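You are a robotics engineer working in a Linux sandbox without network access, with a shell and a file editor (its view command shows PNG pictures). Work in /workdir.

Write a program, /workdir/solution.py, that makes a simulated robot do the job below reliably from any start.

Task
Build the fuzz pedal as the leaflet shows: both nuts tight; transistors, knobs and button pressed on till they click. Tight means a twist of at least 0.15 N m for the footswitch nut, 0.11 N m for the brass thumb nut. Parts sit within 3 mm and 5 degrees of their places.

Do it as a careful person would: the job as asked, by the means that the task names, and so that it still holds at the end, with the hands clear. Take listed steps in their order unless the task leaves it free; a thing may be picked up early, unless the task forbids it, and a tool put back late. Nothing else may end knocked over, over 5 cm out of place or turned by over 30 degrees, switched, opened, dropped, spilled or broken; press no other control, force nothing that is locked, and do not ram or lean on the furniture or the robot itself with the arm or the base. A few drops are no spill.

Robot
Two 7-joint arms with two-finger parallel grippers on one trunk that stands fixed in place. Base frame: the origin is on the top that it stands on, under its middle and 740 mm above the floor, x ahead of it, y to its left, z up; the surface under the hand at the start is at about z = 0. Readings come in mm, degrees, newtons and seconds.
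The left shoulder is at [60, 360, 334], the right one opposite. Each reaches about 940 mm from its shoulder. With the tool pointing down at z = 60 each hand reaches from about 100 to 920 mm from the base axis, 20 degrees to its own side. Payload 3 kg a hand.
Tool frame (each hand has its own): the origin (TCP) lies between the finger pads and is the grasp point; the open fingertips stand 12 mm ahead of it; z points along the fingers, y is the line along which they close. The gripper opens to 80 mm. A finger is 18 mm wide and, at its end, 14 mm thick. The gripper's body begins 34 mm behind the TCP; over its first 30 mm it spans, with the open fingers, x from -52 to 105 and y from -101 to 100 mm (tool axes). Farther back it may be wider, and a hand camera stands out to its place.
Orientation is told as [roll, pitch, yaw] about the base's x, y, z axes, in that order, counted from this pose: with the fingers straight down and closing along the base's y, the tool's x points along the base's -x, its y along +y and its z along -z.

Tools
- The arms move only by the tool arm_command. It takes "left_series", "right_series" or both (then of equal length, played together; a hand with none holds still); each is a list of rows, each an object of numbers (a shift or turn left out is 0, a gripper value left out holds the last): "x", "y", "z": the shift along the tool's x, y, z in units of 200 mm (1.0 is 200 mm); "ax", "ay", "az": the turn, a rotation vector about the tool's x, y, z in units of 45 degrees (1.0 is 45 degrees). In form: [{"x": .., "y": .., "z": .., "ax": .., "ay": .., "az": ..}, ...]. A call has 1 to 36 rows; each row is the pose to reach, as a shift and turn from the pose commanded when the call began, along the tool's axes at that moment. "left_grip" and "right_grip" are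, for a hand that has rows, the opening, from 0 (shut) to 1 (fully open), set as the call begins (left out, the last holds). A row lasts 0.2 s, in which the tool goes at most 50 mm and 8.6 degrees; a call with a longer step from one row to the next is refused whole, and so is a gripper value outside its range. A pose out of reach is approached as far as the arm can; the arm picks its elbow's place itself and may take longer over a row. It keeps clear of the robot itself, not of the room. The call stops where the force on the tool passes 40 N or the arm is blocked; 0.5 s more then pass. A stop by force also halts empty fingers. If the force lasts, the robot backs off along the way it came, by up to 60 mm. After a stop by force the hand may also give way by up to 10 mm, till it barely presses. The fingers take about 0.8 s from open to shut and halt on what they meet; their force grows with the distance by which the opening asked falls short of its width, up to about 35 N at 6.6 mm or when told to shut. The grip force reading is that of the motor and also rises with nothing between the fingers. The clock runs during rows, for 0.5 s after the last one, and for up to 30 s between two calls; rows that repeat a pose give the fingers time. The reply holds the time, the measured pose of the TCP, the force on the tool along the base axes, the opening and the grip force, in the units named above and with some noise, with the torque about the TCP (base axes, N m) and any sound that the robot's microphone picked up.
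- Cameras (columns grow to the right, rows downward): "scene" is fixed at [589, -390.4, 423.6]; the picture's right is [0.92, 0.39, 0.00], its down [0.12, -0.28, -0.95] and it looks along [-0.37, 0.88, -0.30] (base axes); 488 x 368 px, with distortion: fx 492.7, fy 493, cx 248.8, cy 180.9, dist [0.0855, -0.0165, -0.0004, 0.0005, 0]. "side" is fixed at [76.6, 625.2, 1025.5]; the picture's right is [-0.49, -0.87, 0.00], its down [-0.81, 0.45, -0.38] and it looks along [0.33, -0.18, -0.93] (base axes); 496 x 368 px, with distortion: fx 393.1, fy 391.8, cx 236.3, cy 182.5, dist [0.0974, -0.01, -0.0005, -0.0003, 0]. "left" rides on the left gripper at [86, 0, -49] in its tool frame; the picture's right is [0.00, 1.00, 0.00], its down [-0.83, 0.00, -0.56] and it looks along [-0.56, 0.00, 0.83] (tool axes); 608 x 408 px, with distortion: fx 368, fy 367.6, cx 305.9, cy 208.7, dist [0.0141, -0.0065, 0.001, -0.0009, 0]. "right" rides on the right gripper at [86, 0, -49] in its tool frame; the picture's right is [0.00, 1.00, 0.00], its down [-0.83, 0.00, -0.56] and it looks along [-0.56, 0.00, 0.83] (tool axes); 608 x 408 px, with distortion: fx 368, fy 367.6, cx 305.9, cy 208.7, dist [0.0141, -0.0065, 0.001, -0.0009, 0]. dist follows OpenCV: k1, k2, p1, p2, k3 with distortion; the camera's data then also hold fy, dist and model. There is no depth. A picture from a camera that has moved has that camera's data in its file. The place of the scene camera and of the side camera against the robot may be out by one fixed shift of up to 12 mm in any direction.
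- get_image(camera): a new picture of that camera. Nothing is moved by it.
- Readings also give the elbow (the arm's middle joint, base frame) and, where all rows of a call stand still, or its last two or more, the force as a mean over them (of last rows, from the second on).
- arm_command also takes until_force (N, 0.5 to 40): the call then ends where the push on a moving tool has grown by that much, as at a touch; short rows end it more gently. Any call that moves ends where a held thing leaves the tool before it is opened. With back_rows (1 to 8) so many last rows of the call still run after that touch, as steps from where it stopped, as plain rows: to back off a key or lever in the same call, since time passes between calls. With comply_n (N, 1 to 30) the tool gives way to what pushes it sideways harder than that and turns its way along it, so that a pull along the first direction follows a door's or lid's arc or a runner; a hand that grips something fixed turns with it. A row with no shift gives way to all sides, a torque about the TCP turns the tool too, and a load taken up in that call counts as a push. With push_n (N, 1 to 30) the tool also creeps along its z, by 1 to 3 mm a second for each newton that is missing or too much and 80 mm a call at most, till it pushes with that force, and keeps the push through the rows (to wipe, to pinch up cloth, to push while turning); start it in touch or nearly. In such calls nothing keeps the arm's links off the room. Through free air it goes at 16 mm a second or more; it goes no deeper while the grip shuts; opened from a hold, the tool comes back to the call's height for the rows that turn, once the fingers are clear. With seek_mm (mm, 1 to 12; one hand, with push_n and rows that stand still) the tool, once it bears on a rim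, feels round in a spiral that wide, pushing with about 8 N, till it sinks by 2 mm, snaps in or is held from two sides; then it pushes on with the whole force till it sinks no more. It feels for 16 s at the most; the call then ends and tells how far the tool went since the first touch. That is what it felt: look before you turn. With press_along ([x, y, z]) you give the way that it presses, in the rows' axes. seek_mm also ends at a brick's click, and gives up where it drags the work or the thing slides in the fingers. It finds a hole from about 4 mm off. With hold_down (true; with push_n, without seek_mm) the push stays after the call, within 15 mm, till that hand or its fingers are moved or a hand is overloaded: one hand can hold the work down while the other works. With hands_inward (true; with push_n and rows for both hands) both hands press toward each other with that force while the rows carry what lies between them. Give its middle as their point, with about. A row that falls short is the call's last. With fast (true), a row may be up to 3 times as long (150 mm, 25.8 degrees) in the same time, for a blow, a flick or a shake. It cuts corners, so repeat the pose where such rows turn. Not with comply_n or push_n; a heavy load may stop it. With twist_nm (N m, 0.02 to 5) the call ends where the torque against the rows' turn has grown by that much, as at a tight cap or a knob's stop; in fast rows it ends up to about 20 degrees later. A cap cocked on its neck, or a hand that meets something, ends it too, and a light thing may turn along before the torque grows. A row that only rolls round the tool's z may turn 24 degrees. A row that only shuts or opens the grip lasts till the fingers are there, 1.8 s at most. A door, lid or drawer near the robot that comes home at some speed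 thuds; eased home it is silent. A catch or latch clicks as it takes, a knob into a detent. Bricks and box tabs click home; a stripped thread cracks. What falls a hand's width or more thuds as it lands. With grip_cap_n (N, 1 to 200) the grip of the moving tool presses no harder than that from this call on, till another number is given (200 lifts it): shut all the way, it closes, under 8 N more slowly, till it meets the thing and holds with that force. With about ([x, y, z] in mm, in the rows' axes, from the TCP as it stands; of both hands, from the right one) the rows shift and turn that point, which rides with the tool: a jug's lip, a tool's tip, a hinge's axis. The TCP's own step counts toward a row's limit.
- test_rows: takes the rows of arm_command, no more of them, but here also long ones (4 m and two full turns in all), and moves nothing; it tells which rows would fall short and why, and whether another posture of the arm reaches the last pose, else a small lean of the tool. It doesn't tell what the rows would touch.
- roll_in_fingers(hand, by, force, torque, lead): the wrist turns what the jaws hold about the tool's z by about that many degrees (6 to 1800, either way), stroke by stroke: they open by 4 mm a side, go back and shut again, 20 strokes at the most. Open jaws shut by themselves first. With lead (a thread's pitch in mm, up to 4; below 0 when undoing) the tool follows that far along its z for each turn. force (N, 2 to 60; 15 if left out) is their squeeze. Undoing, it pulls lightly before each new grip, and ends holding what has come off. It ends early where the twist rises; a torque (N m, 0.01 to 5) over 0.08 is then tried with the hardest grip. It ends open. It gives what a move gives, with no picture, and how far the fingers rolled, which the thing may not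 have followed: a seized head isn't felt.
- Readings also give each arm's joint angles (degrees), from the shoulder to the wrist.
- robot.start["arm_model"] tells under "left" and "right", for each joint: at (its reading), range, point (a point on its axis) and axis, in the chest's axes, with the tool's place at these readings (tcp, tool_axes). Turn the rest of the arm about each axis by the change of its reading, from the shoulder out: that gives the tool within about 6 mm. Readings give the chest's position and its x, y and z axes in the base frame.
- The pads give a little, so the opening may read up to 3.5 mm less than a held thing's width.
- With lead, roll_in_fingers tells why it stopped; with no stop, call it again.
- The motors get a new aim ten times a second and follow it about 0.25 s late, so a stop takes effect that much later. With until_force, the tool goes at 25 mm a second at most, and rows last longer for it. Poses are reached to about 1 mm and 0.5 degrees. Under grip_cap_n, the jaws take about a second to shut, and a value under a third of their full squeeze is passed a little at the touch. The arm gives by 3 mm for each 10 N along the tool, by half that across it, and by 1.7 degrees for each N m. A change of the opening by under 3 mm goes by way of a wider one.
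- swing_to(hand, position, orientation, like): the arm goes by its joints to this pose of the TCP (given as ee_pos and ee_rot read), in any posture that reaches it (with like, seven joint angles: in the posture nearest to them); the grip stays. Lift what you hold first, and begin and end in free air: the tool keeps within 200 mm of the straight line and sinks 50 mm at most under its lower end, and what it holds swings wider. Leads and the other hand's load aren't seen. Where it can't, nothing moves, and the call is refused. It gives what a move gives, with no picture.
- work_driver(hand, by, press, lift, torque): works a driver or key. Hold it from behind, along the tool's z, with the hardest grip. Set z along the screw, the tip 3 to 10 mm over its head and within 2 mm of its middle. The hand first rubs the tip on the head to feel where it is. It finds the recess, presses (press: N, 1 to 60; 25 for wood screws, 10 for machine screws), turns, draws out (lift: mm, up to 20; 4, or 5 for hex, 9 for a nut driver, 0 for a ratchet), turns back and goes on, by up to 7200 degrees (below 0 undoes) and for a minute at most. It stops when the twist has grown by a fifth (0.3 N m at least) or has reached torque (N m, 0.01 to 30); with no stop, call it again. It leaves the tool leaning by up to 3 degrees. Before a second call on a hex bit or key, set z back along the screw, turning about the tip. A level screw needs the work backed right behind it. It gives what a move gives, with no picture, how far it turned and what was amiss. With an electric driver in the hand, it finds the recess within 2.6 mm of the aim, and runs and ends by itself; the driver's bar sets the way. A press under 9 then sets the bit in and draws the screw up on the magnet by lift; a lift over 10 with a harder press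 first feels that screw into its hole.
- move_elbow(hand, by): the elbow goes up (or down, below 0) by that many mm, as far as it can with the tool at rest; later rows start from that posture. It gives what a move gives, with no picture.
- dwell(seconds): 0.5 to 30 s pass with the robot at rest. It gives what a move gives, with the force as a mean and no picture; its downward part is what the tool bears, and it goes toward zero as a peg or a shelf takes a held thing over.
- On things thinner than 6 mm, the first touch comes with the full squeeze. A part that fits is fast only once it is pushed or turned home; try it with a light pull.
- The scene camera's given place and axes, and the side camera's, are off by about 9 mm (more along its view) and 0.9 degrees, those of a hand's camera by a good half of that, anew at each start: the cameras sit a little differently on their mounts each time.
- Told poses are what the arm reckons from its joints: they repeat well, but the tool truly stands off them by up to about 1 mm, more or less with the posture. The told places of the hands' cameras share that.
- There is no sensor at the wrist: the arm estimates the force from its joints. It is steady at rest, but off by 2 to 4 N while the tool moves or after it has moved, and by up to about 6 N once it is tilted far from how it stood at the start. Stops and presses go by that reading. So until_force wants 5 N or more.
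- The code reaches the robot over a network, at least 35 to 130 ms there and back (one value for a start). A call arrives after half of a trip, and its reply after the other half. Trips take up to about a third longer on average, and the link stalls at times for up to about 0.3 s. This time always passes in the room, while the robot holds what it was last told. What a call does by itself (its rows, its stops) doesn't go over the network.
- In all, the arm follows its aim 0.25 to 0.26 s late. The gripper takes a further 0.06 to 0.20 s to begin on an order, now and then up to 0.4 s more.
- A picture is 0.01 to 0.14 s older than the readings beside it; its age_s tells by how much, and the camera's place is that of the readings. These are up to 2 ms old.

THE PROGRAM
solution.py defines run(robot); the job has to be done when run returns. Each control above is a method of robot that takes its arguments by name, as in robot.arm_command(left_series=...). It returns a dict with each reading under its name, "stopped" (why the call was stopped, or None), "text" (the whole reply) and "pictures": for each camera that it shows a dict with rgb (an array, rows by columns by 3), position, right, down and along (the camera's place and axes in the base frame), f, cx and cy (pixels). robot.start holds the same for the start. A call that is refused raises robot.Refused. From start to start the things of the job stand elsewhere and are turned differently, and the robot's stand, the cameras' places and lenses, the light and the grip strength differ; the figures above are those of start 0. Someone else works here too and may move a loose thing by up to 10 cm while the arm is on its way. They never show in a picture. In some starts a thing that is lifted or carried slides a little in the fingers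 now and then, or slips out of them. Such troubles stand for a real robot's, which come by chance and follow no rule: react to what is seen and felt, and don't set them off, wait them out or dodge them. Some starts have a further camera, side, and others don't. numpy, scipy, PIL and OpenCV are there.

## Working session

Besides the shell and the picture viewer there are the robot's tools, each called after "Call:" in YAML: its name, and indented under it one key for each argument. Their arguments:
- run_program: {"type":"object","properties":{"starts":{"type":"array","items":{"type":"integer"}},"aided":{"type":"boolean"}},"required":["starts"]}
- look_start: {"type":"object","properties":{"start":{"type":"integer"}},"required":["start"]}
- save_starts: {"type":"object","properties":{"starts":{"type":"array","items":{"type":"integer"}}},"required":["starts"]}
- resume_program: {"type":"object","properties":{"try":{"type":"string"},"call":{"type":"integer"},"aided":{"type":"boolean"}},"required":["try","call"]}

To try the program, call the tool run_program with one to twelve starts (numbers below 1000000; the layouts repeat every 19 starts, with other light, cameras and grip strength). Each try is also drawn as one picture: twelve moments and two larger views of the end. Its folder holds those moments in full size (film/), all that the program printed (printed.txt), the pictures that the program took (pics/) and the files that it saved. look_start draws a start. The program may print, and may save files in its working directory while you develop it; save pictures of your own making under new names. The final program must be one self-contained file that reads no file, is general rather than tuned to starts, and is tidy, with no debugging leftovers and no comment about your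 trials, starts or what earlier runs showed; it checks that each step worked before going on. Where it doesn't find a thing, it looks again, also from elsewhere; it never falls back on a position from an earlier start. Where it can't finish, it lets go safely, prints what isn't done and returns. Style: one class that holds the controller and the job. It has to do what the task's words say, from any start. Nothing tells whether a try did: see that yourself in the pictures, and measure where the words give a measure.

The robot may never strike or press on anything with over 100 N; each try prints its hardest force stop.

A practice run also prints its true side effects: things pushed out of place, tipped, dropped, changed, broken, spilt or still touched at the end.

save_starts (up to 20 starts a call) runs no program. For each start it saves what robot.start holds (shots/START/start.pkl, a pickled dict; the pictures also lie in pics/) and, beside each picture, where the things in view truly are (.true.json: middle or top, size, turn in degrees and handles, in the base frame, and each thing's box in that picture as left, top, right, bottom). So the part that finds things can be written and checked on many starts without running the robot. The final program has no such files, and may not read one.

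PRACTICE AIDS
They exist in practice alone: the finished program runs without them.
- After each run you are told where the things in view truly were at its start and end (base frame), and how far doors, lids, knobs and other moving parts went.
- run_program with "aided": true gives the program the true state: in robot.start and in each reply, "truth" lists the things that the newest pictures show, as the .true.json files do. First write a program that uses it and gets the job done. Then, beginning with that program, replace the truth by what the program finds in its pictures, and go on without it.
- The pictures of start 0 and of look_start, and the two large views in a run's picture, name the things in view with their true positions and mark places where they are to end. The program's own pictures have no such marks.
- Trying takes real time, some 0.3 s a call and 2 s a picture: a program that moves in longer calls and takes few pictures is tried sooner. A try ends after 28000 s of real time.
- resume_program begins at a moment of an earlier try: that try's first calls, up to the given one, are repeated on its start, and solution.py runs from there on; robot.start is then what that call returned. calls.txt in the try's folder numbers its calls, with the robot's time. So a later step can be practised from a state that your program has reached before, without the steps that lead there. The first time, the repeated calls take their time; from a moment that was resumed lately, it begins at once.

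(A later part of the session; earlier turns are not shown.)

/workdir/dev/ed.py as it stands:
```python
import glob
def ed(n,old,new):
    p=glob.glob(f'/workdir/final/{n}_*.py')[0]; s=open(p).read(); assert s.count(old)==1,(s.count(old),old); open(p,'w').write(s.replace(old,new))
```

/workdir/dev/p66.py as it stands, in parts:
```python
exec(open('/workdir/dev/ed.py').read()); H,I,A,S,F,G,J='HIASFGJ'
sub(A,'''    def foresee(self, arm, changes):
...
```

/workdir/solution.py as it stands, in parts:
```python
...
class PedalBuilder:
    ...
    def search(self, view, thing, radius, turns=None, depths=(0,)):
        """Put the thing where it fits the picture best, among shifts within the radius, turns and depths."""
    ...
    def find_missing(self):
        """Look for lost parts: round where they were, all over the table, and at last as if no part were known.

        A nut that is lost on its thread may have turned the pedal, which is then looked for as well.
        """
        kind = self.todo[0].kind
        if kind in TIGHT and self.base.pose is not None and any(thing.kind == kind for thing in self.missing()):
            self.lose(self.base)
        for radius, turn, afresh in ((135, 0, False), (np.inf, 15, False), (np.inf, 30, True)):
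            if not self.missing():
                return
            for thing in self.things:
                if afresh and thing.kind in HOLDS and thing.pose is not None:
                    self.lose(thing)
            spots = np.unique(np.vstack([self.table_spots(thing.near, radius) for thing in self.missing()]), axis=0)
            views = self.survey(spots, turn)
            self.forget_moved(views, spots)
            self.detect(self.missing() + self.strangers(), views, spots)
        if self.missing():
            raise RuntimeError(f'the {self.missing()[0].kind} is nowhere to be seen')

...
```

```bash
cd /workdir; cat final/50_handle.py
```

```text
    # ---------------------------------------------------------------- planning grips

    @cache
    def grips(self, kind, fetching=False, up=1):
        """The ways to hold a part in some attitude: the tool's pose in its frame, its width there, and a cost.

        For merely fetching the part, there are also spare holds and leaning ones.
        """
        if kind == 'cover' and not up:
            return self.corner_grips(up)
        holds, leans = HOLDS[kind], LEANS[:1]
        if fetching:
            holds, leans = holds + SPARE_HOLDS.get(kind, []), LEANS
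        rest, highest, found = resting(kind, up), SHAPES[kind][0][6] - 3.5, []
        if up == -2:
            _, width, highest = self.extent(kind, rest)
            holds = [(x, y, highest - 17, width, turns) for x, y, _, _, turns in holds]
        elif not up:
            sides = [(0, holds[0][3], 0), STEM if kind == 'footswitch' else (0, -2 * rest[0, 3], 90)]
            highest = rest[2, 3] - 3
            holds = [(x, 0, tips, width, (turn + skew, turn + skew + 180))
                     for skew in SKEWS for tips in (1.5, highest) for x, width, turn in sides]
        for number, (x, y, tips, width, turns) in enumerate(holds):
            for lean, ahead in leans:
                tool = frame(ahead * np.sign(lean)) @ DOWN @ frame(pitch=lean)
                corner = carry(tool, np.array([(9, 0, 12), (-9, 0, 12)]))[:, 2].min()
                height = max(tips - corner, 2.5 - carry(tool, HAND_CORNERS)[:, 2].min())
                cost = (abs(lean) + abs(x)) / 20 + ahead + 0.3 * number
                if height + corner <= max(tips, highest) + 0.5:
                    found += [SimpleNamespace(pose=inverse(rest) @ frame(x, y, height, turn) @ tool, width=width,
                                              cost=cost, tumbled=None) for turn in turns]
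        part = model(kind, frame(y=self.wall) @ rest)
        return [grip for grip in found if self.hand_gap([part.pose @ grip.pose], grip.width + 10, [part])[0] > 0.5]

    def corner_grips(self, up):
        """The ways to hold the cover by an upper corner, so as to stand it on its far end or lay it down from there."""
        rest, found = resting('cover', up or 1), []
        _, width, top = self.extent('cover', rest)
        for end in (frame(yaw=turn) for turn in ((0, 180) if up else (0,))):
            for lean in CORNER_LEANS:
                pose = inverse(rest) @ end @ frame(-58, 0, top - 9, 180 * (lean > 0)) @ DOWN @ frame(pitch=lean)
                tumbled = SimpleNamespace(pose=end @ pose, width=width, cost=0)
                found.append(SimpleNamespace(pose=pose, width=width, cost=0, tumbled=tumbled))
        return found

    def tumbling_grips(self, kind, up):
        """The ways to hold a part so as to tip it from its head to its side, or from there to its foot.

        Each comes with the grip that it counts as once the part is tipped.
        """
        if kind == 'cover':
            return self.corner_grips(up)
        rest, width, found = resting(kind, 0), HOLDS[kind][0][3], []
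        radius, half = rest[2, 3], -rest[0, 3]
        for leans in TUMBLES:
            tools = np.array([DOWN @ frame(pitch=lean) for lean in leans])
            heights = np.maximum(1.2 - carry(tools, self.hand_corners(0))[..., 2].min(1), (radius, half + 2))
            ahead, along = np.linalg.solve(tools[:, 2, [0, 2]], heights - (radius, half + 3))
            low, high = tools @ frame(ahead, 0, along)
            poses = [inverse(rest) @ frame(z=radius, yaw=180 * (leans[0] < 0)) @ low, frame(z=half + 3) @ high]
            before, after = poses if up == 0 else resting(kind, -1) @ poses[::-1]
            tumbled = SimpleNamespace(pose=after, width=width, cost=0)
            found.append(SimpleNamespace(pose=before, width=width, cost=0, tumbled=tumbled))
        return found

    def holds(self, kind, places, grips, play, things):
        """The ways, clear of the things, to hold a part at one of the places with one of the grips."""
        places = np.array([place @ frame(yaw=turn) for place in places
                           for turn in (SYMMETRY.get(kind, ANY_TURN) if attitude(place) else (0,))])
        found = []
        for grip in grips:
            tools = places @ grip.pose
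            rises = (0, 10, 25) if tools[:, 2, 2].max() > -0.99 else (0,)
            gaps = np.min([self.hand_gap(above(tools, rise), grip.width + play, things) for rise in rises], 0)
            found += [SimpleNamespace(grip=grip, place=place, tool=tool, cost=grip.cost + 6 / (gap + 1))
                      for place, tool, gap in zip(places, tools, gaps) if gap > 0.7]
        return found

    def stances(self, arm, holds, start=None, margin=5.0):
        """The holds that the arm can take, each with the posture over it, cheapest first."""
        options = self.options(arm, [hold.tool for hold in holds], HOVER, margin, start)
        return by_cost(SimpleNamespace(grip=holds[i].grip, place=holds[i].place, tool=holds[i].tool, arm=arm,
                                       posture=posture, cost=holds[i].cost + cost) for cost, i, posture in options)

    def takes(self, thing, things, grips=None, margin=5.0):
        """The stances in which either arm can take the thing from among the things, cheapest first."""
        grips = grips or self.grips(thing.kind, True, attitude(thing.pose))
        holds = self.holds(thing.kind, [thing.pose], grips, 10, things)
        found = [take for arm in self.arms for take in self.stances(arm, holds, margin=margin - 2 * self.whim)]
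        for take in found:
            take.cost += 1.5 * self.idle(take.arm) + 3 * (not take.arm.calibrated)
        return by_cost(found)

    def placings(self, arm, places):
        """The stances in which the arm can put its load at one of the places."""
        grip = SimpleNamespace(pose=inverse(arm.load.grip), width=arm.gap, cost=0)
        return self.stances(arm, self.holds(arm.load.kind, places, [grip], 5, self.known()), arm.q)

    def plan(self, thing, places, fetching=False, start=None):
        """The cheapest way to take the thing, where it is or at another start, and to put it at one of the places."""
        if not places:
            return None
        kind, origin, others = thing.kind, thing.pose if start is None else start, self.known(thing)
        up, best, seen = attitude(origin), None, set()
        grips = self.grips(kind, fetching, up) if attitude(places[0]) == up else self.tumbling_grips(kind, up)
        for take in self.takes(model(kind, origin), others, grips, 5 if fetching else 12):
            if (take.arm.name, id(take.grip)) in seen or (best and best.cost < take.cost + take.grip.cost + 1):
                continue
            seen.add((take.arm.name, id(take.grip)))
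            holds = self.holds(kind, places, [take.grip.tumbled or take.grip], 5, others)
            puts = self.stances(take.arm, holds, take.posture)
            if puts and (not best or take.cost + puts[0].cost < best.cost):
                best = SimpleNamespace(cost=take.cost + puts[0].cost, thing=thing, take=take, put=puts[0])
        return best

    # ---------------------------------------------------------------- picking and putting down

    def come_to(self, thing, stance):
        """Look at the thing from close by and lower the open fingers beside it."""
        arm, grip, opening = stance.arm, stance.grip.pose, stance.grip.width + 10
        if not arm.calibrated or arm.misses > 2:
            self.calibrate(arm)
        self.put(thing, stance.place)
        self.reach(arm, self.vantage(arm, stance.posture, thing))
        thing.views.append(self.look(arm))
        self.locate(thing, thing.views, 12)
        if length(offset(stance.place, thing.pose)[3:]) > 30:
            raise RuntimeError(f'the {thing.kind} does not rest as it seemed')
        views, thing.views = thing.views[-1:], []
        if self.hand_gap([thing.pose @ grip], opening, self.known(thing))[0] < 0.2:
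            raise RuntimeError(f'there is no room for this grip on the {thing.kind}')
        clear = carry(thing.pose, self.cloud(thing.kind))[:, 2].max() + 20 - (thing.pose @ grip)[2, 3]
        self.move(arm, above(thing.pose @ grip, HOVER), above(thing.pose @ grip, clear), opening=opening)
        self.locate(thing, views + [self.look(arm)])
        self.move(arm, above(thing.pose @ grip, clear - 2), thing.pose @ grip, until_force=10)
        if length(offset(thing.pose @ grip, arm.pose)[:3]) > 2.5:
            arm.refused.append(stance.posture)
            stance.grip.cost += 2
            raise RuntimeError(f'the fingers met something on the way to the {thing.kind}')

    def pick(self, plan):
        """Take the thing, see how it sits in the fingers and lift it."""
        thing, arm, grip = plan.thing, plan.take.arm, plan.take.grip
        self.come_to(thing, plan.take)
        self.set_fingers(arm, 0)
        if not grip.width - 3.5 < arm.gap < grip.width + 1.5:
            self.set_fingers(arm, grip.width + 10)
            self.lift(arm)
            self.lose(thing)
            raise RuntimeError(f'the fingers did not close on the {thing.kind}')
        thing.grip, thing.width, arm.load = inverse(arm.pose) @ thing.pose, arm.gap, thing
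        thing.origin, thing.returns, thing.slide = thing.pose, 0, 0.0
        squeezed = np.r_[1.5 * np.abs(thing.grip[1, :3]), 0, 0, 0]
        self.fit([thing], [self.look(arm)], self.sliding(thing, 0.1, 1, 2) + squeezed)
        thing.grip = inverse(arm.pose) @ thing.pose
        if grip.tumbled:
            thing.grip, thing.origin = inverse(grip.tumbled.pose), plan.put.place
        self.lift(arm)

    def release(self, arm):
        thing, arm.load = arm.load, None
        self.put(thing, arm.pose @ thing.grip)
        self.set_fingers(arm, arm.gap + 5)
        self.lift(arm)

    def set_down(self, arm, places):
        """Put the load on the table, at the handiest of the places where nothing is in its way."""
        thing, visited = arm.load, []
        for stance in self.placings(arm, places):
            if len(visited) == 3 or any(length(stance.place[:3, 3] - old) < 10 for old in visited):
                continue
            visited.append(stance.place[:3, 3])
            if not self.travel(arm, stance.posture):
                continue
            thing.pose, by_a_pin = arm.pose @ thing.grip, thing.kind in LARGE and arm.gap < 10
            if by_a_pin and self.swivel(self.look(arm), thing, arm.pose[:3, 3]) > 0.5:
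                thing.grip = inverse(arm.pose) @ thing.pose
            home = stance.place @ inverse(thing.grip)
            self.move(arm, above(home, HOVER), frame(z=HOVER / 2) @ home, frame(z=14 + thing.slide) @ home)
            self.move(arm, frame(z=4) @ home, frame(z=-5) @ home, step=2.5, until_force=7)
            if arm.pose[2, 3] - home[2, 3] < 7 + thing.slide:
                self.release(arm)
                self.put(thing, stance.place)
                return
            self.move(arm, above(home, HOVER))
        raise RuntimeError(f'the {thing.kind} could not be put down')

    def shift(self, plan):
        self.pick(plan)
        self.set_down(plan.take.arm, [plan.put.place])

    # ---------------------------------------------------------------- making room

    def free_places(self, thing, near, apart=0.0, yaw=0.0, things=None):
        """Handy places with room for the thing and the fingers; first those so far from a point, and so turned."""
        def cells(points):
            return (points[..., :2] / 3 + 150).astype(np.int32)

        floor = np.ones((500, 500), np.uint8)
        for other in things or self.known(thing) + self.reserved:
            cv2.fillConvexPoly(floor, cv2.convexHull(cells(carry(other.pose, self.cloud(other.kind, 8)))), 0)
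        floor = 3 * cv2.distanceTransform(floor, cv2.DIST_L2, 5)
        spots = np.array([(x, y) for x in range(170, 470, 15) for y in np.arange(self.wall - 640, self.wall - 110, 15)])
        turns = range(-180, 180, 30) if len(SYMMETRY.get(thing.kind, ())) == 1 else (0,)
        places = np.tile([frame(yaw=yaw + turn) for turn in turns], (len(spots), 1, 1))
        places[:, :2, 3] = np.repeat(spots, len(turns), 0)
        a, b = SHAPES[thing.kind][0][3:5]
        sole = [(x, y, 0) for x in np.linspace(-a, a, int(a / 6) + 2) for y in np.linspace(-b, b, int(b / 6) + 2)]
        columns, rows = np.moveaxis(cells(carry(places, np.array(sole))), -1, 0)
        room = floor[rows, columns].min(1)
        cramped = (130 - self.room_gap(carry(places, np.array([(-a, 0, 90), (a, 0, 90)]))).min(1)).clip(0)
        merit = np.minimum(room, 40) - 0.5 * cramped - 0.1 * np.abs(length(places[:, :2, 3] - near[:2]) - apart)
        merit = np.where(room > 14, merit - 0.05 * np.abs(np.tile(turns, len(spots))), -np.inf)
        ends = carry(places, np.array([(a, 0, 0)]))[:, 0]
        while np.isfinite(merit.max()):
            yield places[merit.argmax()]
            merit[length(ends - ends[merit.argmax()]) < 50] = -np.inf

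    def resting_places(self, thing, near, up):
        """Some free places near a point, for a part in some attitude."""
        turns = range(0, 360, 45) if not up else (0, 180) if thing.kind == 'cover' else (0,)
        return [place @ frame(yaw=turn) @ resting(thing.kind, up)
                for place in islice(self.free_places(thing, near), 12) for turn in turns]

    def apart(self, one, other):
        """How far apart two things are, seen from above."""
        one, other = (carry(thing.pose, self.cloud(thing.kind, 8))[:, :2] for thing in (one, other))
        return length(one[:, None] - other).min()

    def blockers(self, thing, spared):
        """The loose neighbours that keep the hand from the thing, each with the stance that its going would free."""
        loose = [other for other in self.loose() if not among(other, spared)]
        staying = [other for other in self.known(thing) if not among(other, loose)]
        if not self.takes(thing, staying):
            return []
        for other in sorted(loose, key=lambda other: -self.apart(thing, other)):
            if self.takes(thing, staying + [other]):
                staying.append(other)
        take = self.takes(thing, staying)[0]
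        return [(other, take) for other in loose if not among(other, staying)]

    def relocate(self, thing, find_places, spared=()):
        """Move a thing to one of the first places found, after what is in the hand's way; False if there is no way."""
        spared = [*spared, thing]
        for _ in range(4):
            if self.takes(thing, self.known(thing)):
                places = iter(find_places())
                while some := list(islice(places, 3)):
                    if plan := self.plan(thing, some, True):
                        self.shift(plan)
                        return True
                return False
            freed = any(self.set_aside(other, thing.pose, 280, spared, take)
                        for other, take in self.blockers(thing, spared))
            if not (freed or (thing.kind == 'cover' and attitude(thing.pose) > 0 and self.rake(thing, spared))):
                break
        return False

    def set_aside(self, thing, pose, apart, spared=(), take=None):
        """Move a thing to a free place about so far from a pose, and clear of a stance; False if there is no way."""
        def clear(place):
            return not take or self.hand_gap([above(take.tool, rise) for rise in (0, 10, 25)], take.grip.width + 10,
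                                             [model(thing.kind, place)]).min() > 3

        return self.relocate(thing, lambda: filter(clear, self.free_places(thing, pose[:3, 3], apart)), spared)

    def rakes(self, cover, things):
        """The stances with the fingers behind a long side of the cover, from which it can be drawn into reach."""
        _, _, _, _, half, _, top = SHAPES['cover'][0]
        sides = [side for side in BOTH if self.takes(model('cover', cover.pose @ frame(0, -side * RAKE)), things)]
        grips = [SimpleNamespace(pose=frame(along, side * (half + 11.5), top + 3, 90 * side) @ DOWN @ frame(pitch=lean),
                                 pull=-side * RAKE, width=64, cost=abs(along) / 10 - lean / 10)
                 for side in sides for along in (0, -15, 15, -30, 30) for lean in (0, -18, -30, -35, -40)]
        holds = self.holds('cover', [cover.pose], grips, 10, things + [cover])
        return by_cost(stance for arm in self.arms for stance in self.stances(arm, holds))

    def rake(self, cover, spared):
        """Draw the cover away from what keeps the hand from gripping it; False if there is no way."""
        def in_the_way(thing):
            return (min(self.apart(thing, each) for each in lane) < 15
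                    or self.hand_gap(places @ grip.pose, grip.width + 10, [thing]).min() < 3)

        stances = self.rakes(cover, [other for other in self.known(cover) if not among(other, self.loose())])
        if not stances:
            return False
        arm, grip, reserved = stances[0].arm, stances[0].grip, self.reserved
        places = np.array([cover.pose @ frame(0, grip.pull * share) for share in np.linspace(0, 1.2, 7)])
        lane = [model('cover', place) for place in places]
        self.reserved = reserved + lane
        cleared = all(self.set_aside(other, places[-1], 280, spared)
                      for other in self.loose() if other is not cover and in_the_way(other))
        self.reserved = reserved
        if cleared:
            self.come_to(cover, stances[0])
            cover.pose = cover.pose @ frame(0, grip.pull)
            self.move(arm, cover.pose @ grip.pose, step=5, until_force=15)
            self.move(arm, frame(z=TRAVEL_FLOOR - 30) @ arm.aim)
        return cleared

    def drag(self, thing):
        """Slide the pedal over the table, away from a part to which it bars the way; False if there is no way."""
        def shifted(part, shift):
            return model(part.kind, frame(*shift) @ part.pose)

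        def frees(shift):
            lane = [shifted(self.base, share) for share in np.linspace(0, shift, int(length(shift) / 8))]
            return (all(self.apart(other, each) > min(6, self.apart(other, self.base) - 1)
                        for other in self.loose() + fixed for each in lane)
                    and self.room_gap(carry(lane[-1].pose, self.cloud('base', 8))).min() > 10
                    and self.takes(thing, fixed + [shifted(part, shift) for part in built])
                    and self.effort(lane[-1].pose) < 12)

        built, fixed = self.built(), [other for other in self.strangers() if other.pose is not None]
        if self.takes(thing, fixed + built) or not self.takes(thing, fixed):
            return False
        handle = next(part for kind in LARGE for part in built if part.kind == kind)
        shifts = [carry(frame(yaw=turn), np.array([far, 0, 0])) for far in (50, 90, 130) for turn in range(0, 360, 30)]
        for shift in filter(frees, shifts):
            if plan := self.plan(handle, [shifted(handle, shift).pose], True):
                arm, grip = plan.take.arm, plan.take.grip
                self.come_to(handle, plan.take)
                self.set_fingers(arm, 0)
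                self.move(arm, frame(*shift[:2], 1) @ arm.aim, step=5, until_force=25)
                self.put(handle, arm.pose @ inverse(grip.pose))
                self.set_fingers(arm, grip.width + 8)
                self.lift(arm)
                return True
        return False

    def tumble(self, thing):
        """Tip a part a quarter turn towards standing; it is first moved if the leaning hand has too little room."""
        def handy(place):
            return any(take.cost < 6 + self.whim for take in self.takes(model('cover', place), self.known(thing)))

        def way(start):
            places, most = self.resting_places(thing, start[:3, 3], max(up + 1, 0)), 24 if up else 4
            if thing.kind == 'cover':
                places, most = filter(handy, places) if up else places, 24
            plan = self.plan(thing, list(islice(places, most)), start=start)
            return plan if plan and plan.cost < 9 + 4 * self.whim + 5 * (thing.kind == 'cover') else None

        def roomy_places():
            return filter(way, self.resting_places(thing, thing.pose[:3, 3], up))

        up = attitude(thing.pose)
        if not way(thing.pose) and not self.relocate(thing, roomy_places):
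            self.drag(thing)
        plan = way(thing.pose)
        if not plan:
            raise RuntimeError(f'there is no room to turn the {thing.kind} over')
        self.shift(plan)

    def set_right(self, thing):
        """Stand a dropped part up; if it has twice failed to fit, it is taken to stand on its head."""
        if thing.near is not None and thing.misfits > 1 and attitude(thing.pose) > 0:
            if thing.pose[2, 3] > 5:
                self.set_aside(thing, thing.pose, 120)
            thing.pose, thing.misfits = thing.pose @ resting(thing.kind, -1), 0
        while attitude(thing.pose) < 1:
            self.tumble(thing)

    def effort(self, place):
        """The cost of the hardest step on a base at this place."""
        if not self.fittings:
            built = [model('base', np.eye(4))]
            for step in STEPS:
                seat = next(thing.pose for thing in built if thing.kind == step.host) @ step.seat
                holds = self.holds(step.kind, [seat], self.grips(step.kind), 5, built)
                self.fittings.append(np.array([hold.tool for hold in holds]))
                built.append(model(step.kind, seat))
        hardest = 0.0
        for step, tools in zip(STEPS, self.fittings):
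            easiest, wanted = 99.0, 10 if step.way == 'screw' else 1
            for arm in self.arms[::-1]:
                if easiest > max(hardest, 4) and hardest < 99:
                    options = self.options(arm, place @ tools, HOVER, 15)
                    easiest = min(easiest, options[wanted - 1][0]) if len(options) >= wanted else easiest
            hardest = max(hardest, easiest)
        return hardest

    def lay_out(self):
        """Give the bare base a place where the arms can work on it and the pedal will be in no part's way."""
        def pedal(place):
            return [model('cover', place @ frame(z=z)) for z in (0, 22)]

        def hindered(things):
            return [thing for thing, ways in zip(loose, takes) if ways and not any(
                self.hand_gap([take.tool], take.grip.width + 10, things)[0] > 2 for take in ways)]

        def trouble(place):
            trapped = sum(among(thing, stuck) for thing in hindered([model('base', place)]))
            moves = 2 * len(hindered(pedal(place))) + 2.5 * (place is not base.pose)
            return max(self.effort(place), 4) + moves + 30 * trapped

        base, loose, self.reserved = self.base, self.loose(), []
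        takes = [self.takes(thing, [other for other in self.known(base) if not among(other, loose)]) for thing in loose]
        stuck, places = hindered([base]), [base.pose]
        if trouble(base.pose) > 6.5:
            large = [thing for thing in self.known(base) if thing.kind in LARGE or thing.kind not in HOLDS]
            for things in (self.known(base), large):
                free = islice(self.free_places(base, base.pose[:3, 3], 0, heading(base.pose), things), 80)
                places += islice((place for place in free if self.effort(place) < 12), 6)
        for place in sorted(places, key=trouble)[:6]:
            self.reserved, staying = pedal(place), place is base.pose
            under = [] if staying else [thing for thing in loose if self.apart(thing, self.reserved[0]) < 12]
            blocking = hindered(self.reserved) + under
            movers = [thing for thing in loose if among(thing, blocking) and not among(thing, stuck)]
            if all(self.set_aside(thing, place, 200) for thing in movers) and (
                    staying or self.relocate(base, lambda: [place])):
                for thing in stuck:
                    self.set_aside(thing, place, 200)
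                break
        self.reserved = []

    def gather(self):
        """Bring parts out of tight corners, to which the pedal could bar the way if it turns along with a nut."""
        for thing in self.loose():
            if not self.takes(thing, self.known(thing), self.grips(thing.kind)):
                self.set_aside(thing, self.base.pose, 190)
```

```bash
cd /workdir; python3 - <<'E'
exec(open('/workdir/dev/ed.py').read())
ed('40', '''        A nut that is lost on its thread may have turned the pedal, which is then looked for as well.
        """
''', '''        After repeated setbacks the whole table comes first, since a likeness close by may have misled the search.
        A nut that is lost on its thread may have turned the pedal, which is then looked for as well.
        """
''')
ed('40', '''        for radius, turn, afresh in ((135, 0, False), (np.inf, 15, False), (np.inf, 30, True)):
''', '''        searches = sorted([(135, 0, False), (np.inf, 15, False)], reverse=self.whim > 2)
        for radius, turn, afresh in searches + [(np.inf, 30, True)]:
''')
E
cat final/*.py > solution.py; python3 -c "import ast;ast.parse(open('solution.py').read())"; awk 'length>120' solution.py | wc -l; diff solution.py solution_final_v3.py; python3 -c "
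import numpy as np
for w in (0.0,1,2,3): print(sorted([(135, 0, False), (np.inf, 15, False)], reverse=w > 2))"
```

```text
0
1383d1382
<         After repeated setbacks the whole table comes first, since a likeness close by may have misled the search.
1389,1390c1388
<         searches = sorted([(135, 0, False), (np.inf, 15, False)], reverse=self.whim > 2)
<         for radius, turn, afresh in searches + [(np.inf, 30, True)]:
---
>         for radius, turn, afresh in ((135, 0, False), (np.inf, 15, False), (np.inf, 30, True)):
[(135, 0, False), (inf, 15, False)]
[(135, 0, False), (inf, 15, False)]
[(135, 0, False), (inf, 15, False)]
[(inf, 15, False), (135, 0, False)]
```

Call:
run_program:
  starts: [246,247,248,249,250,251,252,253,254,255]

```text
start 246: the program ran to its end; ended at 1252 s after 753 calls; force stops 0; side effects: none; picture: runs/082_start246/film.png
truly, at the start (base frame, mm): pedal base middle [461.0, 733.0, 29.0], turned -90.0 degrees; pedal battery middle [350.0, 322.0, 9.0], turned -87.0 degrees; fuzz circuit board middle [180.0, 375.0, 18.0], turned 10.0 degrees; spacer middle [406.0, 445.0, 9.0], turned 84.0 degrees; spacer middle [268.0, 323.0, 9.0], turned 164.0 degrees; footswitch middle [445.0, 285.0, 25.0], turned 99.0 degrees; pedal cover middle [140.0, 627.0, 22.0], turned -78.0 degrees; pedal knob middle [410.0, 367.0, 8.0], turned 91.0 degrees; pedal knob middle [442.0, 459.0, 8.0], turned 161.0 degrees; footswitch nut middle [282.0, 364.0, 5.0], turned -138.0 degrees; brass thumb nut middle [360.0, 420.0, 6.0], turned 140.0 degrees; footswitch button middle [388.0, 490.0, 6.0], turned 145.0 degrees; guitar leaflet middle [622.0, -150.0, 133.0], turned -90.0 degrees; pedal leaflet middle [620.0, 470.0, 133.0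], turned -90.0 degrees; guitar bridge middle [416.0, -390.0, 8.0], turned -86.0 degrees; tailpiece middle [421.0, -455.0, 7.0], turned -93.0 degrees
truly, at the end (base frame, mm): pedal base middle [351.0, 716.0, 29.0], turned -90.0 degrees; pedal battery middle [382.0, 717.0, 15.0], turned -90.0 degrees; fuzz circuit board middle [379.0, 716.0, 44.0], turned -90.0 degrees; footswitch middle [288.0, 717.0, 43.0], turned 180.0 degrees; pedal cover middle [351.0, 717.0, 28.0], turned -90.0 degrees; pedal knob middle [389.0, 702.0, 59.0], turned 46.0 degrees; pedal knob middle [389.0, 731.0, 59.0], turned -94.0 degrees; footswitch nut middle [288.0, 717.0, 53.0], turned -38.0 degrees; brass thumb nut middle [421.0, 716.0, 54.0], turned -62.0 degrees; footswitch button middle [288.0, 717.0, 67.0], turned 174.0 degrees
Setback: the battery slipped out of the fingers.
Fitted the battery.
Fitted the board.
Fitted the transistor.
Fitted the transistor.
Fitted the spacer.
Fitted the spacer.
Fitted the footswitch.
Fitted the cover.
Fitted the thumb nut.
Fitted the footswitch nut.
Fitted the knob.
Fitted the knob.
Fitted the button.

start 247: the program ran to its end; ended at 2080 s after 1246 calls; force stops 0; side effects: none; picture: runs/082_start247/film.png
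truly, at the start (base frame, mm): pedal base middle [224.0, 680.0, 29.0], turned -179.0 degrees; pedal battery middle [407.0, 278.0, 9.0], turned 88.0 degrees; fuzz circuit board middle [267.0, 399.0, 18.0], turned 128.0 degrees; spacer middle [439.0, 616.0, 9.0], turned 2.0 degrees; spacer middle [382.0, 512.0, 9.0], turned 148.0 degrees; footswitch middle [213.0, 314.0, 25.0], turned 126.0 degrees; pedal cover middle [398.0, 704.0, 22.0], turned -91.0 degrees; transistor middle [410.0, 457.0, 8.0], turned 12.0 degrees; pedal knob middle [211.0, 530.0, 8.0], turned 126.0 degrees; transistor middle [296.0, 226.0, 8.0], turned 54.0 degrees; pedal knob middle [261.0, 510.0, 8.0], turned -89.0 degrees; footswitch nut middle [408.0, 572.0, 5.0], turned 139.0 degrees; brass thumb nut middle [358.0, 555.0, 6.0], turned 83.0 degrees; footswitch button middle [171.0, 532.0, 6.0], turned -84.0 degrees; guitar leaflet middle [620.0, -150.0, 133.0], turned -90.0 degrees; black pickup middle [396.0, 95.0, 16.0], turned -94.0 degrees
truly, at the end (base frame, mm): pedal base middle [182.0, 673.0, 29.0], turned -91.0 degrees; pedal battery middle [211.0, 673.0, 15.0], turned -91.0 degrees; fuzz circuit board middle [209.0, 672.0, 44.0], turned -91.0 degrees; spacer middle [251.0, 671.0, 37.0], turned -1.0 degrees; spacer middle [168.0, 673.0, 37.0], turned -133.0 degrees; footswitch middle [120.0, 674.0, 43.0], turned -94.0 degrees; pedal cover middle [181.0, 673.0, 28.0], turned -91.0 degrees; transistor middle [192.0, 686.0, 36.0], turned 29.0 degrees; pedal knob middle [220.0, 686.0, 59.0], turned 159.0 degrees; transistor middle [191.0, 659.0, 36.0], turned 136.0 degrees; pedal knob middle [219.0, 657.0, 59.0], turned -96.0 degrees; footswitch nut middle [120.0, 674.0, 53.0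], turned 147.0 degrees; brass thumb nut middle [252.0, 672.0, 54.0], turned 96.0 degrees; footswitch button middle [120.0, 674.0, 67.0], turned -145.0 degrees
Fitted the battery.
Fitted the board.
Setback: the transistor slipped out of the fingers.
Setback: the transistor did not click.
Setback: the transistor did not click.
Setback: the transistor slipped out of the fingers.
Setback: the transistor did not click.
Setback: the transistor did not click.
Fitted the transistor.
Fitted the transistor.
Fitted the spacer.
Fitted the spacer.
Setback: the footswitch did not go in.
Fitted the footswitch.
Fitted the cover.
Fitted the thumb nut.
Fitted the footswitch nut.
Fitted the knob.
Fitted the knob.
Fitted the button.

start 248: the program ran to its end; ended at 1353 s after 862 calls; force stops 0; side effects: none; picture: runs/082_start248/film.png
truly, at the start (base frame, mm): pedal base middle [254.0, 181.0, 29.0], turned -105.0 degrees; pedal battery middle [425.0, 124.0, 9.0], turned 81.0 degrees; fuzz circuit board middle [414.0, 41.0, 18.0], turned 87.0 degrees; spacer middle [468.0, -38.0, 9.0], turned 107.0 degrees; spacer middle [97.0, 52.0, 9.0], turned -55.0 degrees; footswitch middle [495.0, -82.0, 25.0], turned 51.0 degrees; pedal cover middle [347.0, 280.0, 22.0], turned -88.0 degrees; transistor middle [311.0, 3.0, 8.0], turned 75.0 degrees; pedal knob middle [232.0, 332.0, 8.0], turned 67.0 degrees; transistor middle [325.0, 58.0, 8.0], turned 25.0 degrees; pedal knob middle [204.0, 282.0, 8.0], turned -14.0 degrees; footswitch nut middle [494.0, 486.0, 5.0], turned -106.0 degrees; brass thumb nut middle [355.0, 356.0, 6.0], turned -53.0 degrees; footswitch button middle [290.0, 382.0, 6.0], turned -141.0 degrees; pedal leaflet middle [622.0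, 141.0, 133.0], turned -90.0 degrees; switch tip middle [436.0, -135.0, 9.0], turned -90.0 degrees
truly, at the end (base frame, mm): pedal base middle [251.0, 184.0, 29.0], turned -107.0 degrees; pedal battery middle [279.0, 176.0, 15.0], turned -107.0 degrees; fuzz circuit board middle [277.0, 176.0, 44.0], turned -107.0 degrees; spacer middle [238.0, 188.0, 37.0], turned 118.0 degrees; spacer middle [318.0, 164.0, 37.0], turned -116.0 degrees; footswitch middle [191.0, 202.0, 43.0], turned 161.0 degrees; pedal cover middle [250.0, 184.0, 28.0], turned -107.0 degrees; transistor middle [256.0, 168.0, 36.0], turned 118.0 degrees; transistor middle [264.0, 194.0, 36.0], turned 63.0 degrees; footswitch nut middle [191.0, 202.0, 53.0], turned -94.0 degrees; footswitch button middle [191.0, 202.0, 67.0], turned 157.0 degrees
Fitted the battery.
Fitted the board.
Fitted the transistor.
Fitted the transistor.
Fitted the spacer.
Fitted the spacer.
Fitted the footswitch.
Fitted the cover.
Fitted the thumb nut.
Fitted the footswitch nut.
Fitted the knob.
Fitted the knob.
Fitted the button.

start 249: the program ran to its end; ended at 1236 s after 763 calls; force stops 0; side effects: none; picture: runs/082_start249/film.png
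truly, at the start (base frame, mm): pedal base middle [313.0, 183.0, 29.0], turned -86.0 degrees; pedal battery middle [438.0, 264.0, 9.0], turned 89.0 degrees; fuzz circuit board middle [319.0, 403.0, 18.0], turned -67.0 degrees; spacer middle [266.0, 48.0, 9.0], turned -40.0 degrees; spacer middle [477.0, 159.0, 9.0], turned -134.0 degrees; footswitch middle [331.0, 304.0, 25.0], turned 2.0 degrees; pedal cover middle [459.0, 393.0, 22.0], turned 177.0 degrees; transistor middle [209.0, 416.0, 8.0], turned 64.0 degrees; pedal knob middle [135.0, 436.0, 8.0], turned -178.0 degrees; transistor middle [496.0, 196.0, 8.0], turned 79.0 degrees; pedal knob middle [183.0, 267.0, 8.0], turned -23.0 degrees; footswitch nut middle [444.0, 525.0, 5.0], turned 117.0 degrees; brass thumb nut middle [304.0, 545.0, 6.0], turned 101.0 degrees; footswitch button middle [349.0, 531.0, 6.0], turned 172.0 degrees; switch tip middle [436.0, -35.0, 9.0], turned -90.0 degrees; control knob middle [366.0, -35.0, 8.0], turned -90.0 degrees
truly, at the end (base frame, mm): pedal base middle [314.0, 184.0, 29.0], turned -86.0 degrees; pedal battery middle [344.0, 186.0, 15.0], turned -86.0 degrees; fuzz circuit board middle [341.0, 186.0, 44.0], turned -87.0 degrees; spacer middle [299.0, 183.0, 37.0], turned 41.0 degrees; spacer middle [383.0, 188.0, 37.0], turned -130.0 degrees; footswitch middle [251.0, 180.0, 43.0], turned 3.0 degrees; pedal cover middle [313.0, 184.0, 28.0], turned -86.0 degrees; pedal knob middle [351.0, 201.0, 59.0], turned 64.0 degrees; transistor middle [323.0, 198.0, 36.0], turned 114.0 degrees; pedal knob middle [352.0, 172.0, 59.0], turned -110.0 degrees; footswitch nut middle [251.0, 180.0, 53.0], turned 49.0 degrees; brass thumb nut middle [383.0, 188.0, 54.0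], turned -75.0 degrees; footswitch button middle [251.0, 180.0, 67.0], turned 175.0 degrees
Fitted the battery.
Fitted the board.
Fitted the transistor.
Fitted the transistor.
Fitted the spacer.
Fitted the spacer.
Fitted the footswitch.
Fitted the cover.
Setback: the fingers met something on the way to the knob.
Fitted the thumb nut.
Fitted the footswitch nut.
Fitted the knob.
Fitted the knob.
Fitted the button.

start 250: the program ran to its end; ended at 1468 s after 896 calls; force stops 0; side effects: none; picture: runs/082_start250/film.png
truly, at the start (base frame, mm): pedal base middle [286.0, 208.0, 29.0], turned 92.0 degrees; pedal battery middle [435.0, 274.0, 9.0], turned 29.0 degrees; fuzz circuit board middle [233.0, -33.0, 18.0], turned -178.0 degrees; spacer middle [384.0, 61.0, 9.0], turned -169.0 degrees; spacer middle [409.0, 177.0, 9.0], turned 39.0 degrees; footswitch middle [482.0, -78.0, 25.0], turned -169.0 degrees; pedal cover middle [378.0, 412.0, 22.0], turned -155.0 degrees; transistor middle [299.0, 20.0, 8.0], turned -33.0 degrees; pedal knob middle [248.0, 457.0, 8.0], turned 6.0 degrees; transistor middle [473.0, 194.0, 8.0], turned -154.0 degrees; pedal knob middle [97.0, 189.0, 8.0], turned 20.0 degrees; footswitch nut middle [409.0, 129.0, 5.0], turned -113.0 degrees; brass thumb nut middle [438.0, 219.0, 6.0], turned 35.0 degrees; footswitch button middle [195.0, 306.0, 6.0], turned -13.0 degrees; pedal leaflet middle [601.0, 221.0, 133.0], turned -88.0 degrees; switch tip middle [436.0, -135.0, 9.0], turned -90.0 degrees
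truly, at the end (base frame, mm): pedal base middle [285.0, 210.0, 29.0], turned 91.0 degrees; pedal battery middle [255.0, 210.0, 15.0], turned 91.0 degrees; fuzz circuit board middle [258.0, 210.0, 44.0], turned 90.0 degrees; spacer middle [300.0, 210.0, 37.0], turned 148.0 degrees; spacer middle [216.0, 209.0, 37.0], turned 85.0 degrees; footswitch middle [347.0, 210.0, 43.0], turned 177.0 degrees; pedal cover middle [286.0, 210.0, 28.0], turned 90.0 degrees; transistor middle [276.0, 196.0, 36.0], turned -19.0 degrees; pedal knob middle [248.0, 224.0, 59.0], turned 94.0 degrees; transistor middle [276.0, 223.0, 36.0], turned -94.0 degrees; pedal knob middle [248.0, 195.0, 59.0], turned -175.0 degrees; footswitch nut middle [347.0, 210.0, 53.0], turned -154.0 degrees; brass thumb nut middle [215.0, 209.0, 54.0], turned 107.0 degrees; footswitch button middle [347.0, 210.0, 67.0], turned 29.0 degrees
Setback: the button is not where it was.
Fitted the battery.
Fitted the board.
Fitted the transistor.
Fitted the transistor.
Fitted the spacer.
Fitted the spacer.
Fitted the footswitch.
Fitted the cover.
Fitted the thumb nut.
Fitted the footswitch nut.
Fitted the knob.
Fitted the knob.
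Fitted the button.

start 251: the program ran to its end; ended at 1218 s after 754 calls; force stops 0; side effects: none; picture: runs/082_start251/film.png
truly, at the start (base frame, mm): pedal base middle [308.0, 112.0, 29.0], turned 2.0 degrees; pedal battery middle [184.0, 65.0, 9.0], turned -151.0 degrees; fuzz circuit board middle [445.0, 0.0, 18.0], turned 89.0 degrees; spacer middle [195.0, 294.0, 9.0], turned -19.0 degrees; spacer middle [359.0, 231.0, 9.0], turned -111.0 degrees; footswitch middle [408.0, -91.0, 25.0], turned 74.0 degrees; pedal cover middle [444.0, 371.0, 22.0], turned -3.0 degrees; transistor middle [405.0, 179.0, 8.0], turned -7.0 degrees; pedal knob middle [424.0, 225.0, 8.0], turned -41.0 degrees; transistor middle [465.0, 69.0, 8.0], turned 179.0 degrees; pedal knob middle [161.0, 133.0, 8.0], turned 50.0 degrees; footswitch nut middle [259.0, 334.0, 5.0], turned 104.0 degrees; brass thumb nut middle [251.0, 396.0, 6.0], turned 84.0 degrees; footswitch button middle [306.0, 268.0, 6.0], turned -47.0 degrees; pedal leaflet middle [617.0, 96.0, 133.0], turned -90.0 degrees; switch tip middle [436.0, -135.0, 9.0], turned -90.0 degrees
truly, at the end (base frame, mm): pedal base middle [309.0, 113.0, 29.0], turned 1.0 degrees; pedal battery middle [308.0, 143.0, 15.0], turned 1.0 degrees; fuzz circuit board middle [309.0, 141.0, 44.0], turned 1.0 degrees; spacer middle [308.0, 183.0, 37.0], turned -34.0 degrees; spacer middle [309.0, 99.0, 37.0], turned -117.0 degrees; footswitch middle [310.0, 51.0, 43.0], turned 91.0 degrees; pedal cover middle [309.0, 113.0, 28.0], turned 2.0 degrees; transistor middle [296.0, 123.0, 36.0], turned -4.0 degrees; pedal knob middle [323.0, 152.0, 59.0], turned -99.0 degrees; transistor middle [323.0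, 124.0, 36.0], turned -148.0 degrees; pedal knob middle [294.0, 151.0, 59.0], turned 37.0 degrees; footswitch nut middle [310.0, 51.0, 53.0], turned 4.0 degrees; brass thumb nut middle [307.0, 183.0, 54.0], turned 92.0 degrees; footswitch button middle [310.0, 51.0, 67.0], turned -61.0 degrees
Fitted the battery.
Setback: the board slipped out of the fingers.
Setback: the board is not where it was.
Fitted the board.
Fitted the transistor.
Fitted the transistor.
Fitted the spacer.
Fitted the spacer.
Fitted the footswitch.
Fitted the cover.
Fitted the thumb nut.
Fitted the footswitch nut.
Fitted the knob.
Fitted the knob.
Fitted the button.

start 252: the program ran to its end; ended at 1414 s after 896 calls; force stops 0; side effects: none; picture: runs/082_start252/film.png
truly, at the start (base frame, mm): pedal base middle [412.0, 138.0, 29.0], turned 88.0 degrees; pedal battery middle [348.0, -1.0, 9.0], turned 138.0 degrees; fuzz circuit board middle [272.0, 291.0, 18.0], turned -84.0 degrees; spacer middle [261.0, -67.0, 9.0], turned 73.0 degrees; spacer middle [289.0, -36.0, 9.0], turned 76.0 degrees; footswitch middle [436.0, -5.0, 25.0], turned -68.0 degrees; pedal cover middle [118.0, 158.0, 22.0], turned -158.0 degrees; transistor middle [196.0, -110.0, 8.0], turned -47.0 degrees; pedal knob middle [372.0, 377.0, 8.0], turned -75.0 degrees; transistor middle [253.0, 186.0, 8.0], turned -79.0 degrees; pedal knob middle [296.0, 237.0, 8.0], turned -95.0 degrees; footswitch nut middle [199.0, 395.0, 5.0], turned 165.0 degrees; brass thumb nut middle [452.0, 246.0, 6.0], turned -81.0 degrees; footswitch button middle [210.0, 172.0, 6.0], turned 40.0 degrees; pedal leaflet middle [620.0, 170.0, 133.0], turned -90.0 degrees; switch tip middle [436.0, -135.0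, 9.0], turned -90.0 degrees
truly, at the end (base frame, mm): pedal base middle [336.0, 138.0, 29.0], turned 117.0 degrees; pedal battery middle [310.0, 125.0, 15.0], turned 117.0 degrees; fuzz circuit board middle [312.0, 126.0, 44.0], turned 117.0 degrees; spacer middle [274.0, 106.0, 37.0], turned 41.0 degrees; spacer middle [349.0, 145.0, 37.0], turned 57.0 degrees; footswitch middle [391.0, 167.0, 43.0], turned -66.0 degrees; pedal cover middle [337.0, 138.0, 28.0], turned 117.0 degrees; transistor middle [334.0, 122.0, 36.0], turned -34.0 degrees; pedal knob middle [296.0, 134.0, 59.0], turned 147.0 degrees; transistor middle [322.0, 146.0, 36.0], turned -50.0 degrees; pedal knob middle [310.0, 108.0, 59.0], turned 142.0 degrees; footswitch nut middle [391.0, 167.0, 53.0], turned 75.0 degrees; brass thumb nut middle [274.0, 106.0, 54.0], turned -53.0 degrees; footswitch button middle [391.0, 167.0, 67.0], turned 21.0 degrees
Fitted the battery.
Fitted the board.
Setback: the transistor is not where it was.
Fitted the transistor.
Fitted the transistor.
Fitted the spacer.
Fitted the spacer.
Fitted the footswitch.
Fitted the cover.
Fitted the thumb nut.
Fitted the footswitch nut.
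Fitted the knob.
Fitted the knob.
Fitted the button.

start 253: the program ran to its end; ended at 1483 s after 915 calls; force stops 0; side effects: none; picture: runs/082_start253/film.png
truly, at the start (base frame, mm): pedal base middle [377.0, 162.0, 29.0], turned -90.0 degrees; pedal battery middle [207.0, -59.0, 9.0], turned -83.0 degrees; fuzz circuit board middle [349.0, 15.0, 18.0], turned -91.0 degrees; spacer middle [463.0, -8.0, 9.0], turned -123.0 degrees; spacer middle [249.0, 10.0, 9.0], turned -49.0 degrees; footswitch middle [253.0, 59.0, 25.0], turned -68.0 degrees; pedal cover middle [317.0, 328.0, 22.0], turned -92.0 degrees; transistor middle [242.0, 116.0, 8.0], turned 132.0 degrees; pedal knob middle [404.0, 414.0, 8.0], turned 87.0 degrees; transistor middle [499.0, -97.0, 8.0], turned -101.0 degrees; pedal knob middle [448.0, 445.0, 8.0], turned 88.0 degrees; footswitch nut middle [98.0, 218.0, 5.0], turned 169.0 degrees; brass thumb nut middle [398.0, 258.0, 6.0], turned -34.0 degrees; footswitch button middle [243.0, 243.0, 6.0], turned 167.0 degrees; pedal leaflet middle [609.0, 150.0, 133.0], turned -86.0 degrees; switch tip middle [436.0, -135.0, 9.0], turned -90.0 degrees
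truly, at the end (base frame, mm): pedal base middle [379.0, 163.0, 29.0], turned -91.0 degrees; pedal battery middle [408.0, 163.0, 15.0], turned -91.0 degrees; fuzz circuit board middle [406.0, 163.0, 44.0], turned -91.0 degrees; spacer middle [365.0, 163.0, 37.0], turned -139.0 degrees; spacer middle [449.0, 162.0, 37.0], turned -95.0 degrees; footswitch middle [317.0, 164.0, 43.0], turned -92.0 degrees; pedal cover middle [379.0, 164.0, 28.0], turned -91.0 degrees; transistor middle [389.0, 177.0, 36.0], turned 102.0 degrees; pedal knob middle [416.0, 149.0, 59.0], turned 57.0 degrees; transistor middle [388.0, 150.0, 36.0], turned -117.0 degrees; pedal knob middle [417.0, 178.0, 59.0], turned -34.0 degrees; footswitch nut middle [317.0, 164.0, 53.0], turned 104.0 degrees; brass thumb nut middle [449.0, 162.0, 54.0], turned 72.0 degrees; footswitch button middle [317.0, 164.0, 67.0], turned 150.0 degrees
Fitted the battery.
Fitted the board.
Fitted the transistor.
Fitted the transistor.
Fitted the spacer.
Fitted the spacer.
Fitted the footswitch.
Fitted the cover.
Fitted the thumb nut.
Fitted the footswitch nut.
Fitted the knob.
Fitted the knob.
Fitted the button.

start 254: the program ran to its end; ended at 1180 s after 755 calls; force stops 0; side effects: none; picture: runs/082_start254/film.png
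truly, at the start (base frame, mm): pedal base middle [396.0, 163.0, 29.0], turned -75.0 degrees; pedal battery middle [237.0, 137.0, 9.0], turned -152.0 degrees; fuzz circuit board middle [250.0, 36.0, 18.0], turned -88.0 degrees; spacer middle [337.0, -62.0, 9.0], turned -91.0 degrees; spacer middle [150.0, -6.0, 9.0], turned 130.0 degrees; footswitch middle [455.0, 51.0, 25.0], turned 74.0 degrees; pedal cover middle [347.0, 288.0, 22.0], turned 84.0 degrees; transistor middle [229.0, 264.0, 8.0], turned -97.0 degrees; pedal knob middle [258.0, 198.0, 8.0], turned 38.0 degrees; transistor middle [330.0, 28.0, 8.0], turned -139.0 degrees; pedal knob middle [175.0, 315.0, 8.0], turned -80.0 degrees; footswitch nut middle [89.0, 228.0, 5.0], turned 80.0 degrees; brass thumb nut middle [372.0, 363.0, 6.0], turned -13.0 degrees; footswitch button middle [436.0, 357.0, 6.0], turned 138.0 degrees; switch tip middle [436.0, -135.0, 9.0], turned -90.0 degrees; pedal leaflet middle [613.0, 176.0, 133.0], turned -89.0 degrees
truly, at the end (base frame, mm): pedal base middle [397.0, 164.0, 29.0], turned -75.0 degrees; pedal battery middle [426.0, 172.0, 15.0], turned -76.0 degrees; fuzz circuit board middle [424.0, 172.0, 44.0], turned -75.0 degrees; spacer middle [384.0, 161.0, 37.0], turned -166.0 degrees; spacer middle [466.0, 182.0, 37.0], turned -4.0 degrees; footswitch middle [337.0, 149.0, 43.0], turned 104.0 degrees; pedal cover middle [398.0, 165.0, 28.0], turned -75.0 degrees; transistor middle [411.0, 155.0, 36.0], turned -130.0 degrees; pedal knob middle [438.0, 161.0, 59.0], turned -67.0 degrees; transistor middle [404.0, 181.0, 36.0], turned -140.0 degrees; pedal knob middle [431.0, 189.0, 59.0], turned 159.0 degrees; footswitch nut middle [337.0, 149.0, 53.0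], turned 131.0 degrees; brass thumb nut middle [465.0, 182.0, 54.0], turned -20.0 degrees; footswitch button middle [337.0, 149.0, 67.0], turned 93.0 degrees
Fitted the battery.
Fitted the board.
Fitted the transistor.
Fitted the transistor.
Fitted the spacer.
Fitted the spacer.
Fitted the footswitch.
Fitted the cover.
Fitted the thumb nut.
Fitted the footswitch nut.
Fitted the knob.
Fitted the knob.
Fitted the button.

start 255: the program ran to its end; ended at 1322 s after 823 calls; force stops 0; side effects: none; picture: runs/082_start255/film.png
truly, at the start (base frame, mm): pedal base middle [266.0, 181.0, 29.0], turned 85.0 degrees; pedal battery middle [410.0, 64.0, 9.0], turned -116.0 degrees; fuzz circuit board middle [432.0, 147.0, 18.0], turned -71.0 degrees; spacer middle [433.0, -70.0, 9.0], turned -94.0 degrees; spacer middle [318.0, 32.0, 9.0], turned -98.0 degrees; footswitch middle [240.0, -95.0, 25.0], turned -165.0 degrees; pedal cover middle [317.0, 283.0, 22.0], turned -95.0 degrees; transistor middle [249.0, 53.0, 8.0], turned 118.0 degrees; pedal knob middle [116.0, 245.0, 8.0], turned -166.0 degrees; transistor middle [385.0, 14.0, 8.0], turned 73.0 degrees; pedal knob middle [454.0, 317.0, 8.0], turned -95.0 degrees; footswitch nut middle [141.0, 195.0, 5.0], turned 77.0 degrees; brass thumb nut middle [260.0, 351.0, 6.0], turned -70.0 degrees; footswitch button middle [384.0, 396.0, 6.0], turned 155.0 degrees; pedal leaflet middle [611.0, 180.0, 133.0], turned -90.0 degrees; switch tip middle [436.0, -135.0, 9.0], turned -90.0 degrees
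truly, at the end (base frame, mm): pedal base middle [273.0, 149.0, 29.0], turned 24.0 degrees; pedal battery middle [261.0, 177.0, 15.0], turned 24.0 degrees; fuzz circuit board middle [261.0, 175.0, 44.0], turned 24.0 degrees; spacer middle [244.0, 214.0, 37.0], turned -25.0 degrees; spacer middle [279.0, 137.0, 37.0], turned -105.0 degrees; footswitch middle [298.0, 93.0, 43.0], turned 110.0 degrees; pedal cover middle [273.0, 150.0, 28.0], turned 24.0 degrees; transistor middle [281.0, 165.0, 36.0], turned 157.0 degrees; pedal knob middle [244.0, 179.0, 59.0], turned 173.0 degrees; transistor middle [256.0, 154.0, 36.0], turned 97.0 degrees; pedal knob middle [270.0, 191.0, 59.0], turned -100.0 degrees; footswitch nut middle [298.0, 93.0, 53.0], turned 31.0 degrees; brass thumb nut middle [244.0, 213.0, 54.0], turned -114.0 degrees; footswitch button middle [298.0, 93.0, 67.0], turned 85.0 degrees
Fitted the battery.
Fitted the board.
Fitted the transistor.
Fitted the transistor.
Fitted the spacer.
Fitted the spacer.
Fitted the footswitch.
Fitted the cover.
Fitted the thumb nut.
Fitted the footswitch nut.
Fitted the knob.
Fitted the knob.
Fitted the button.
```

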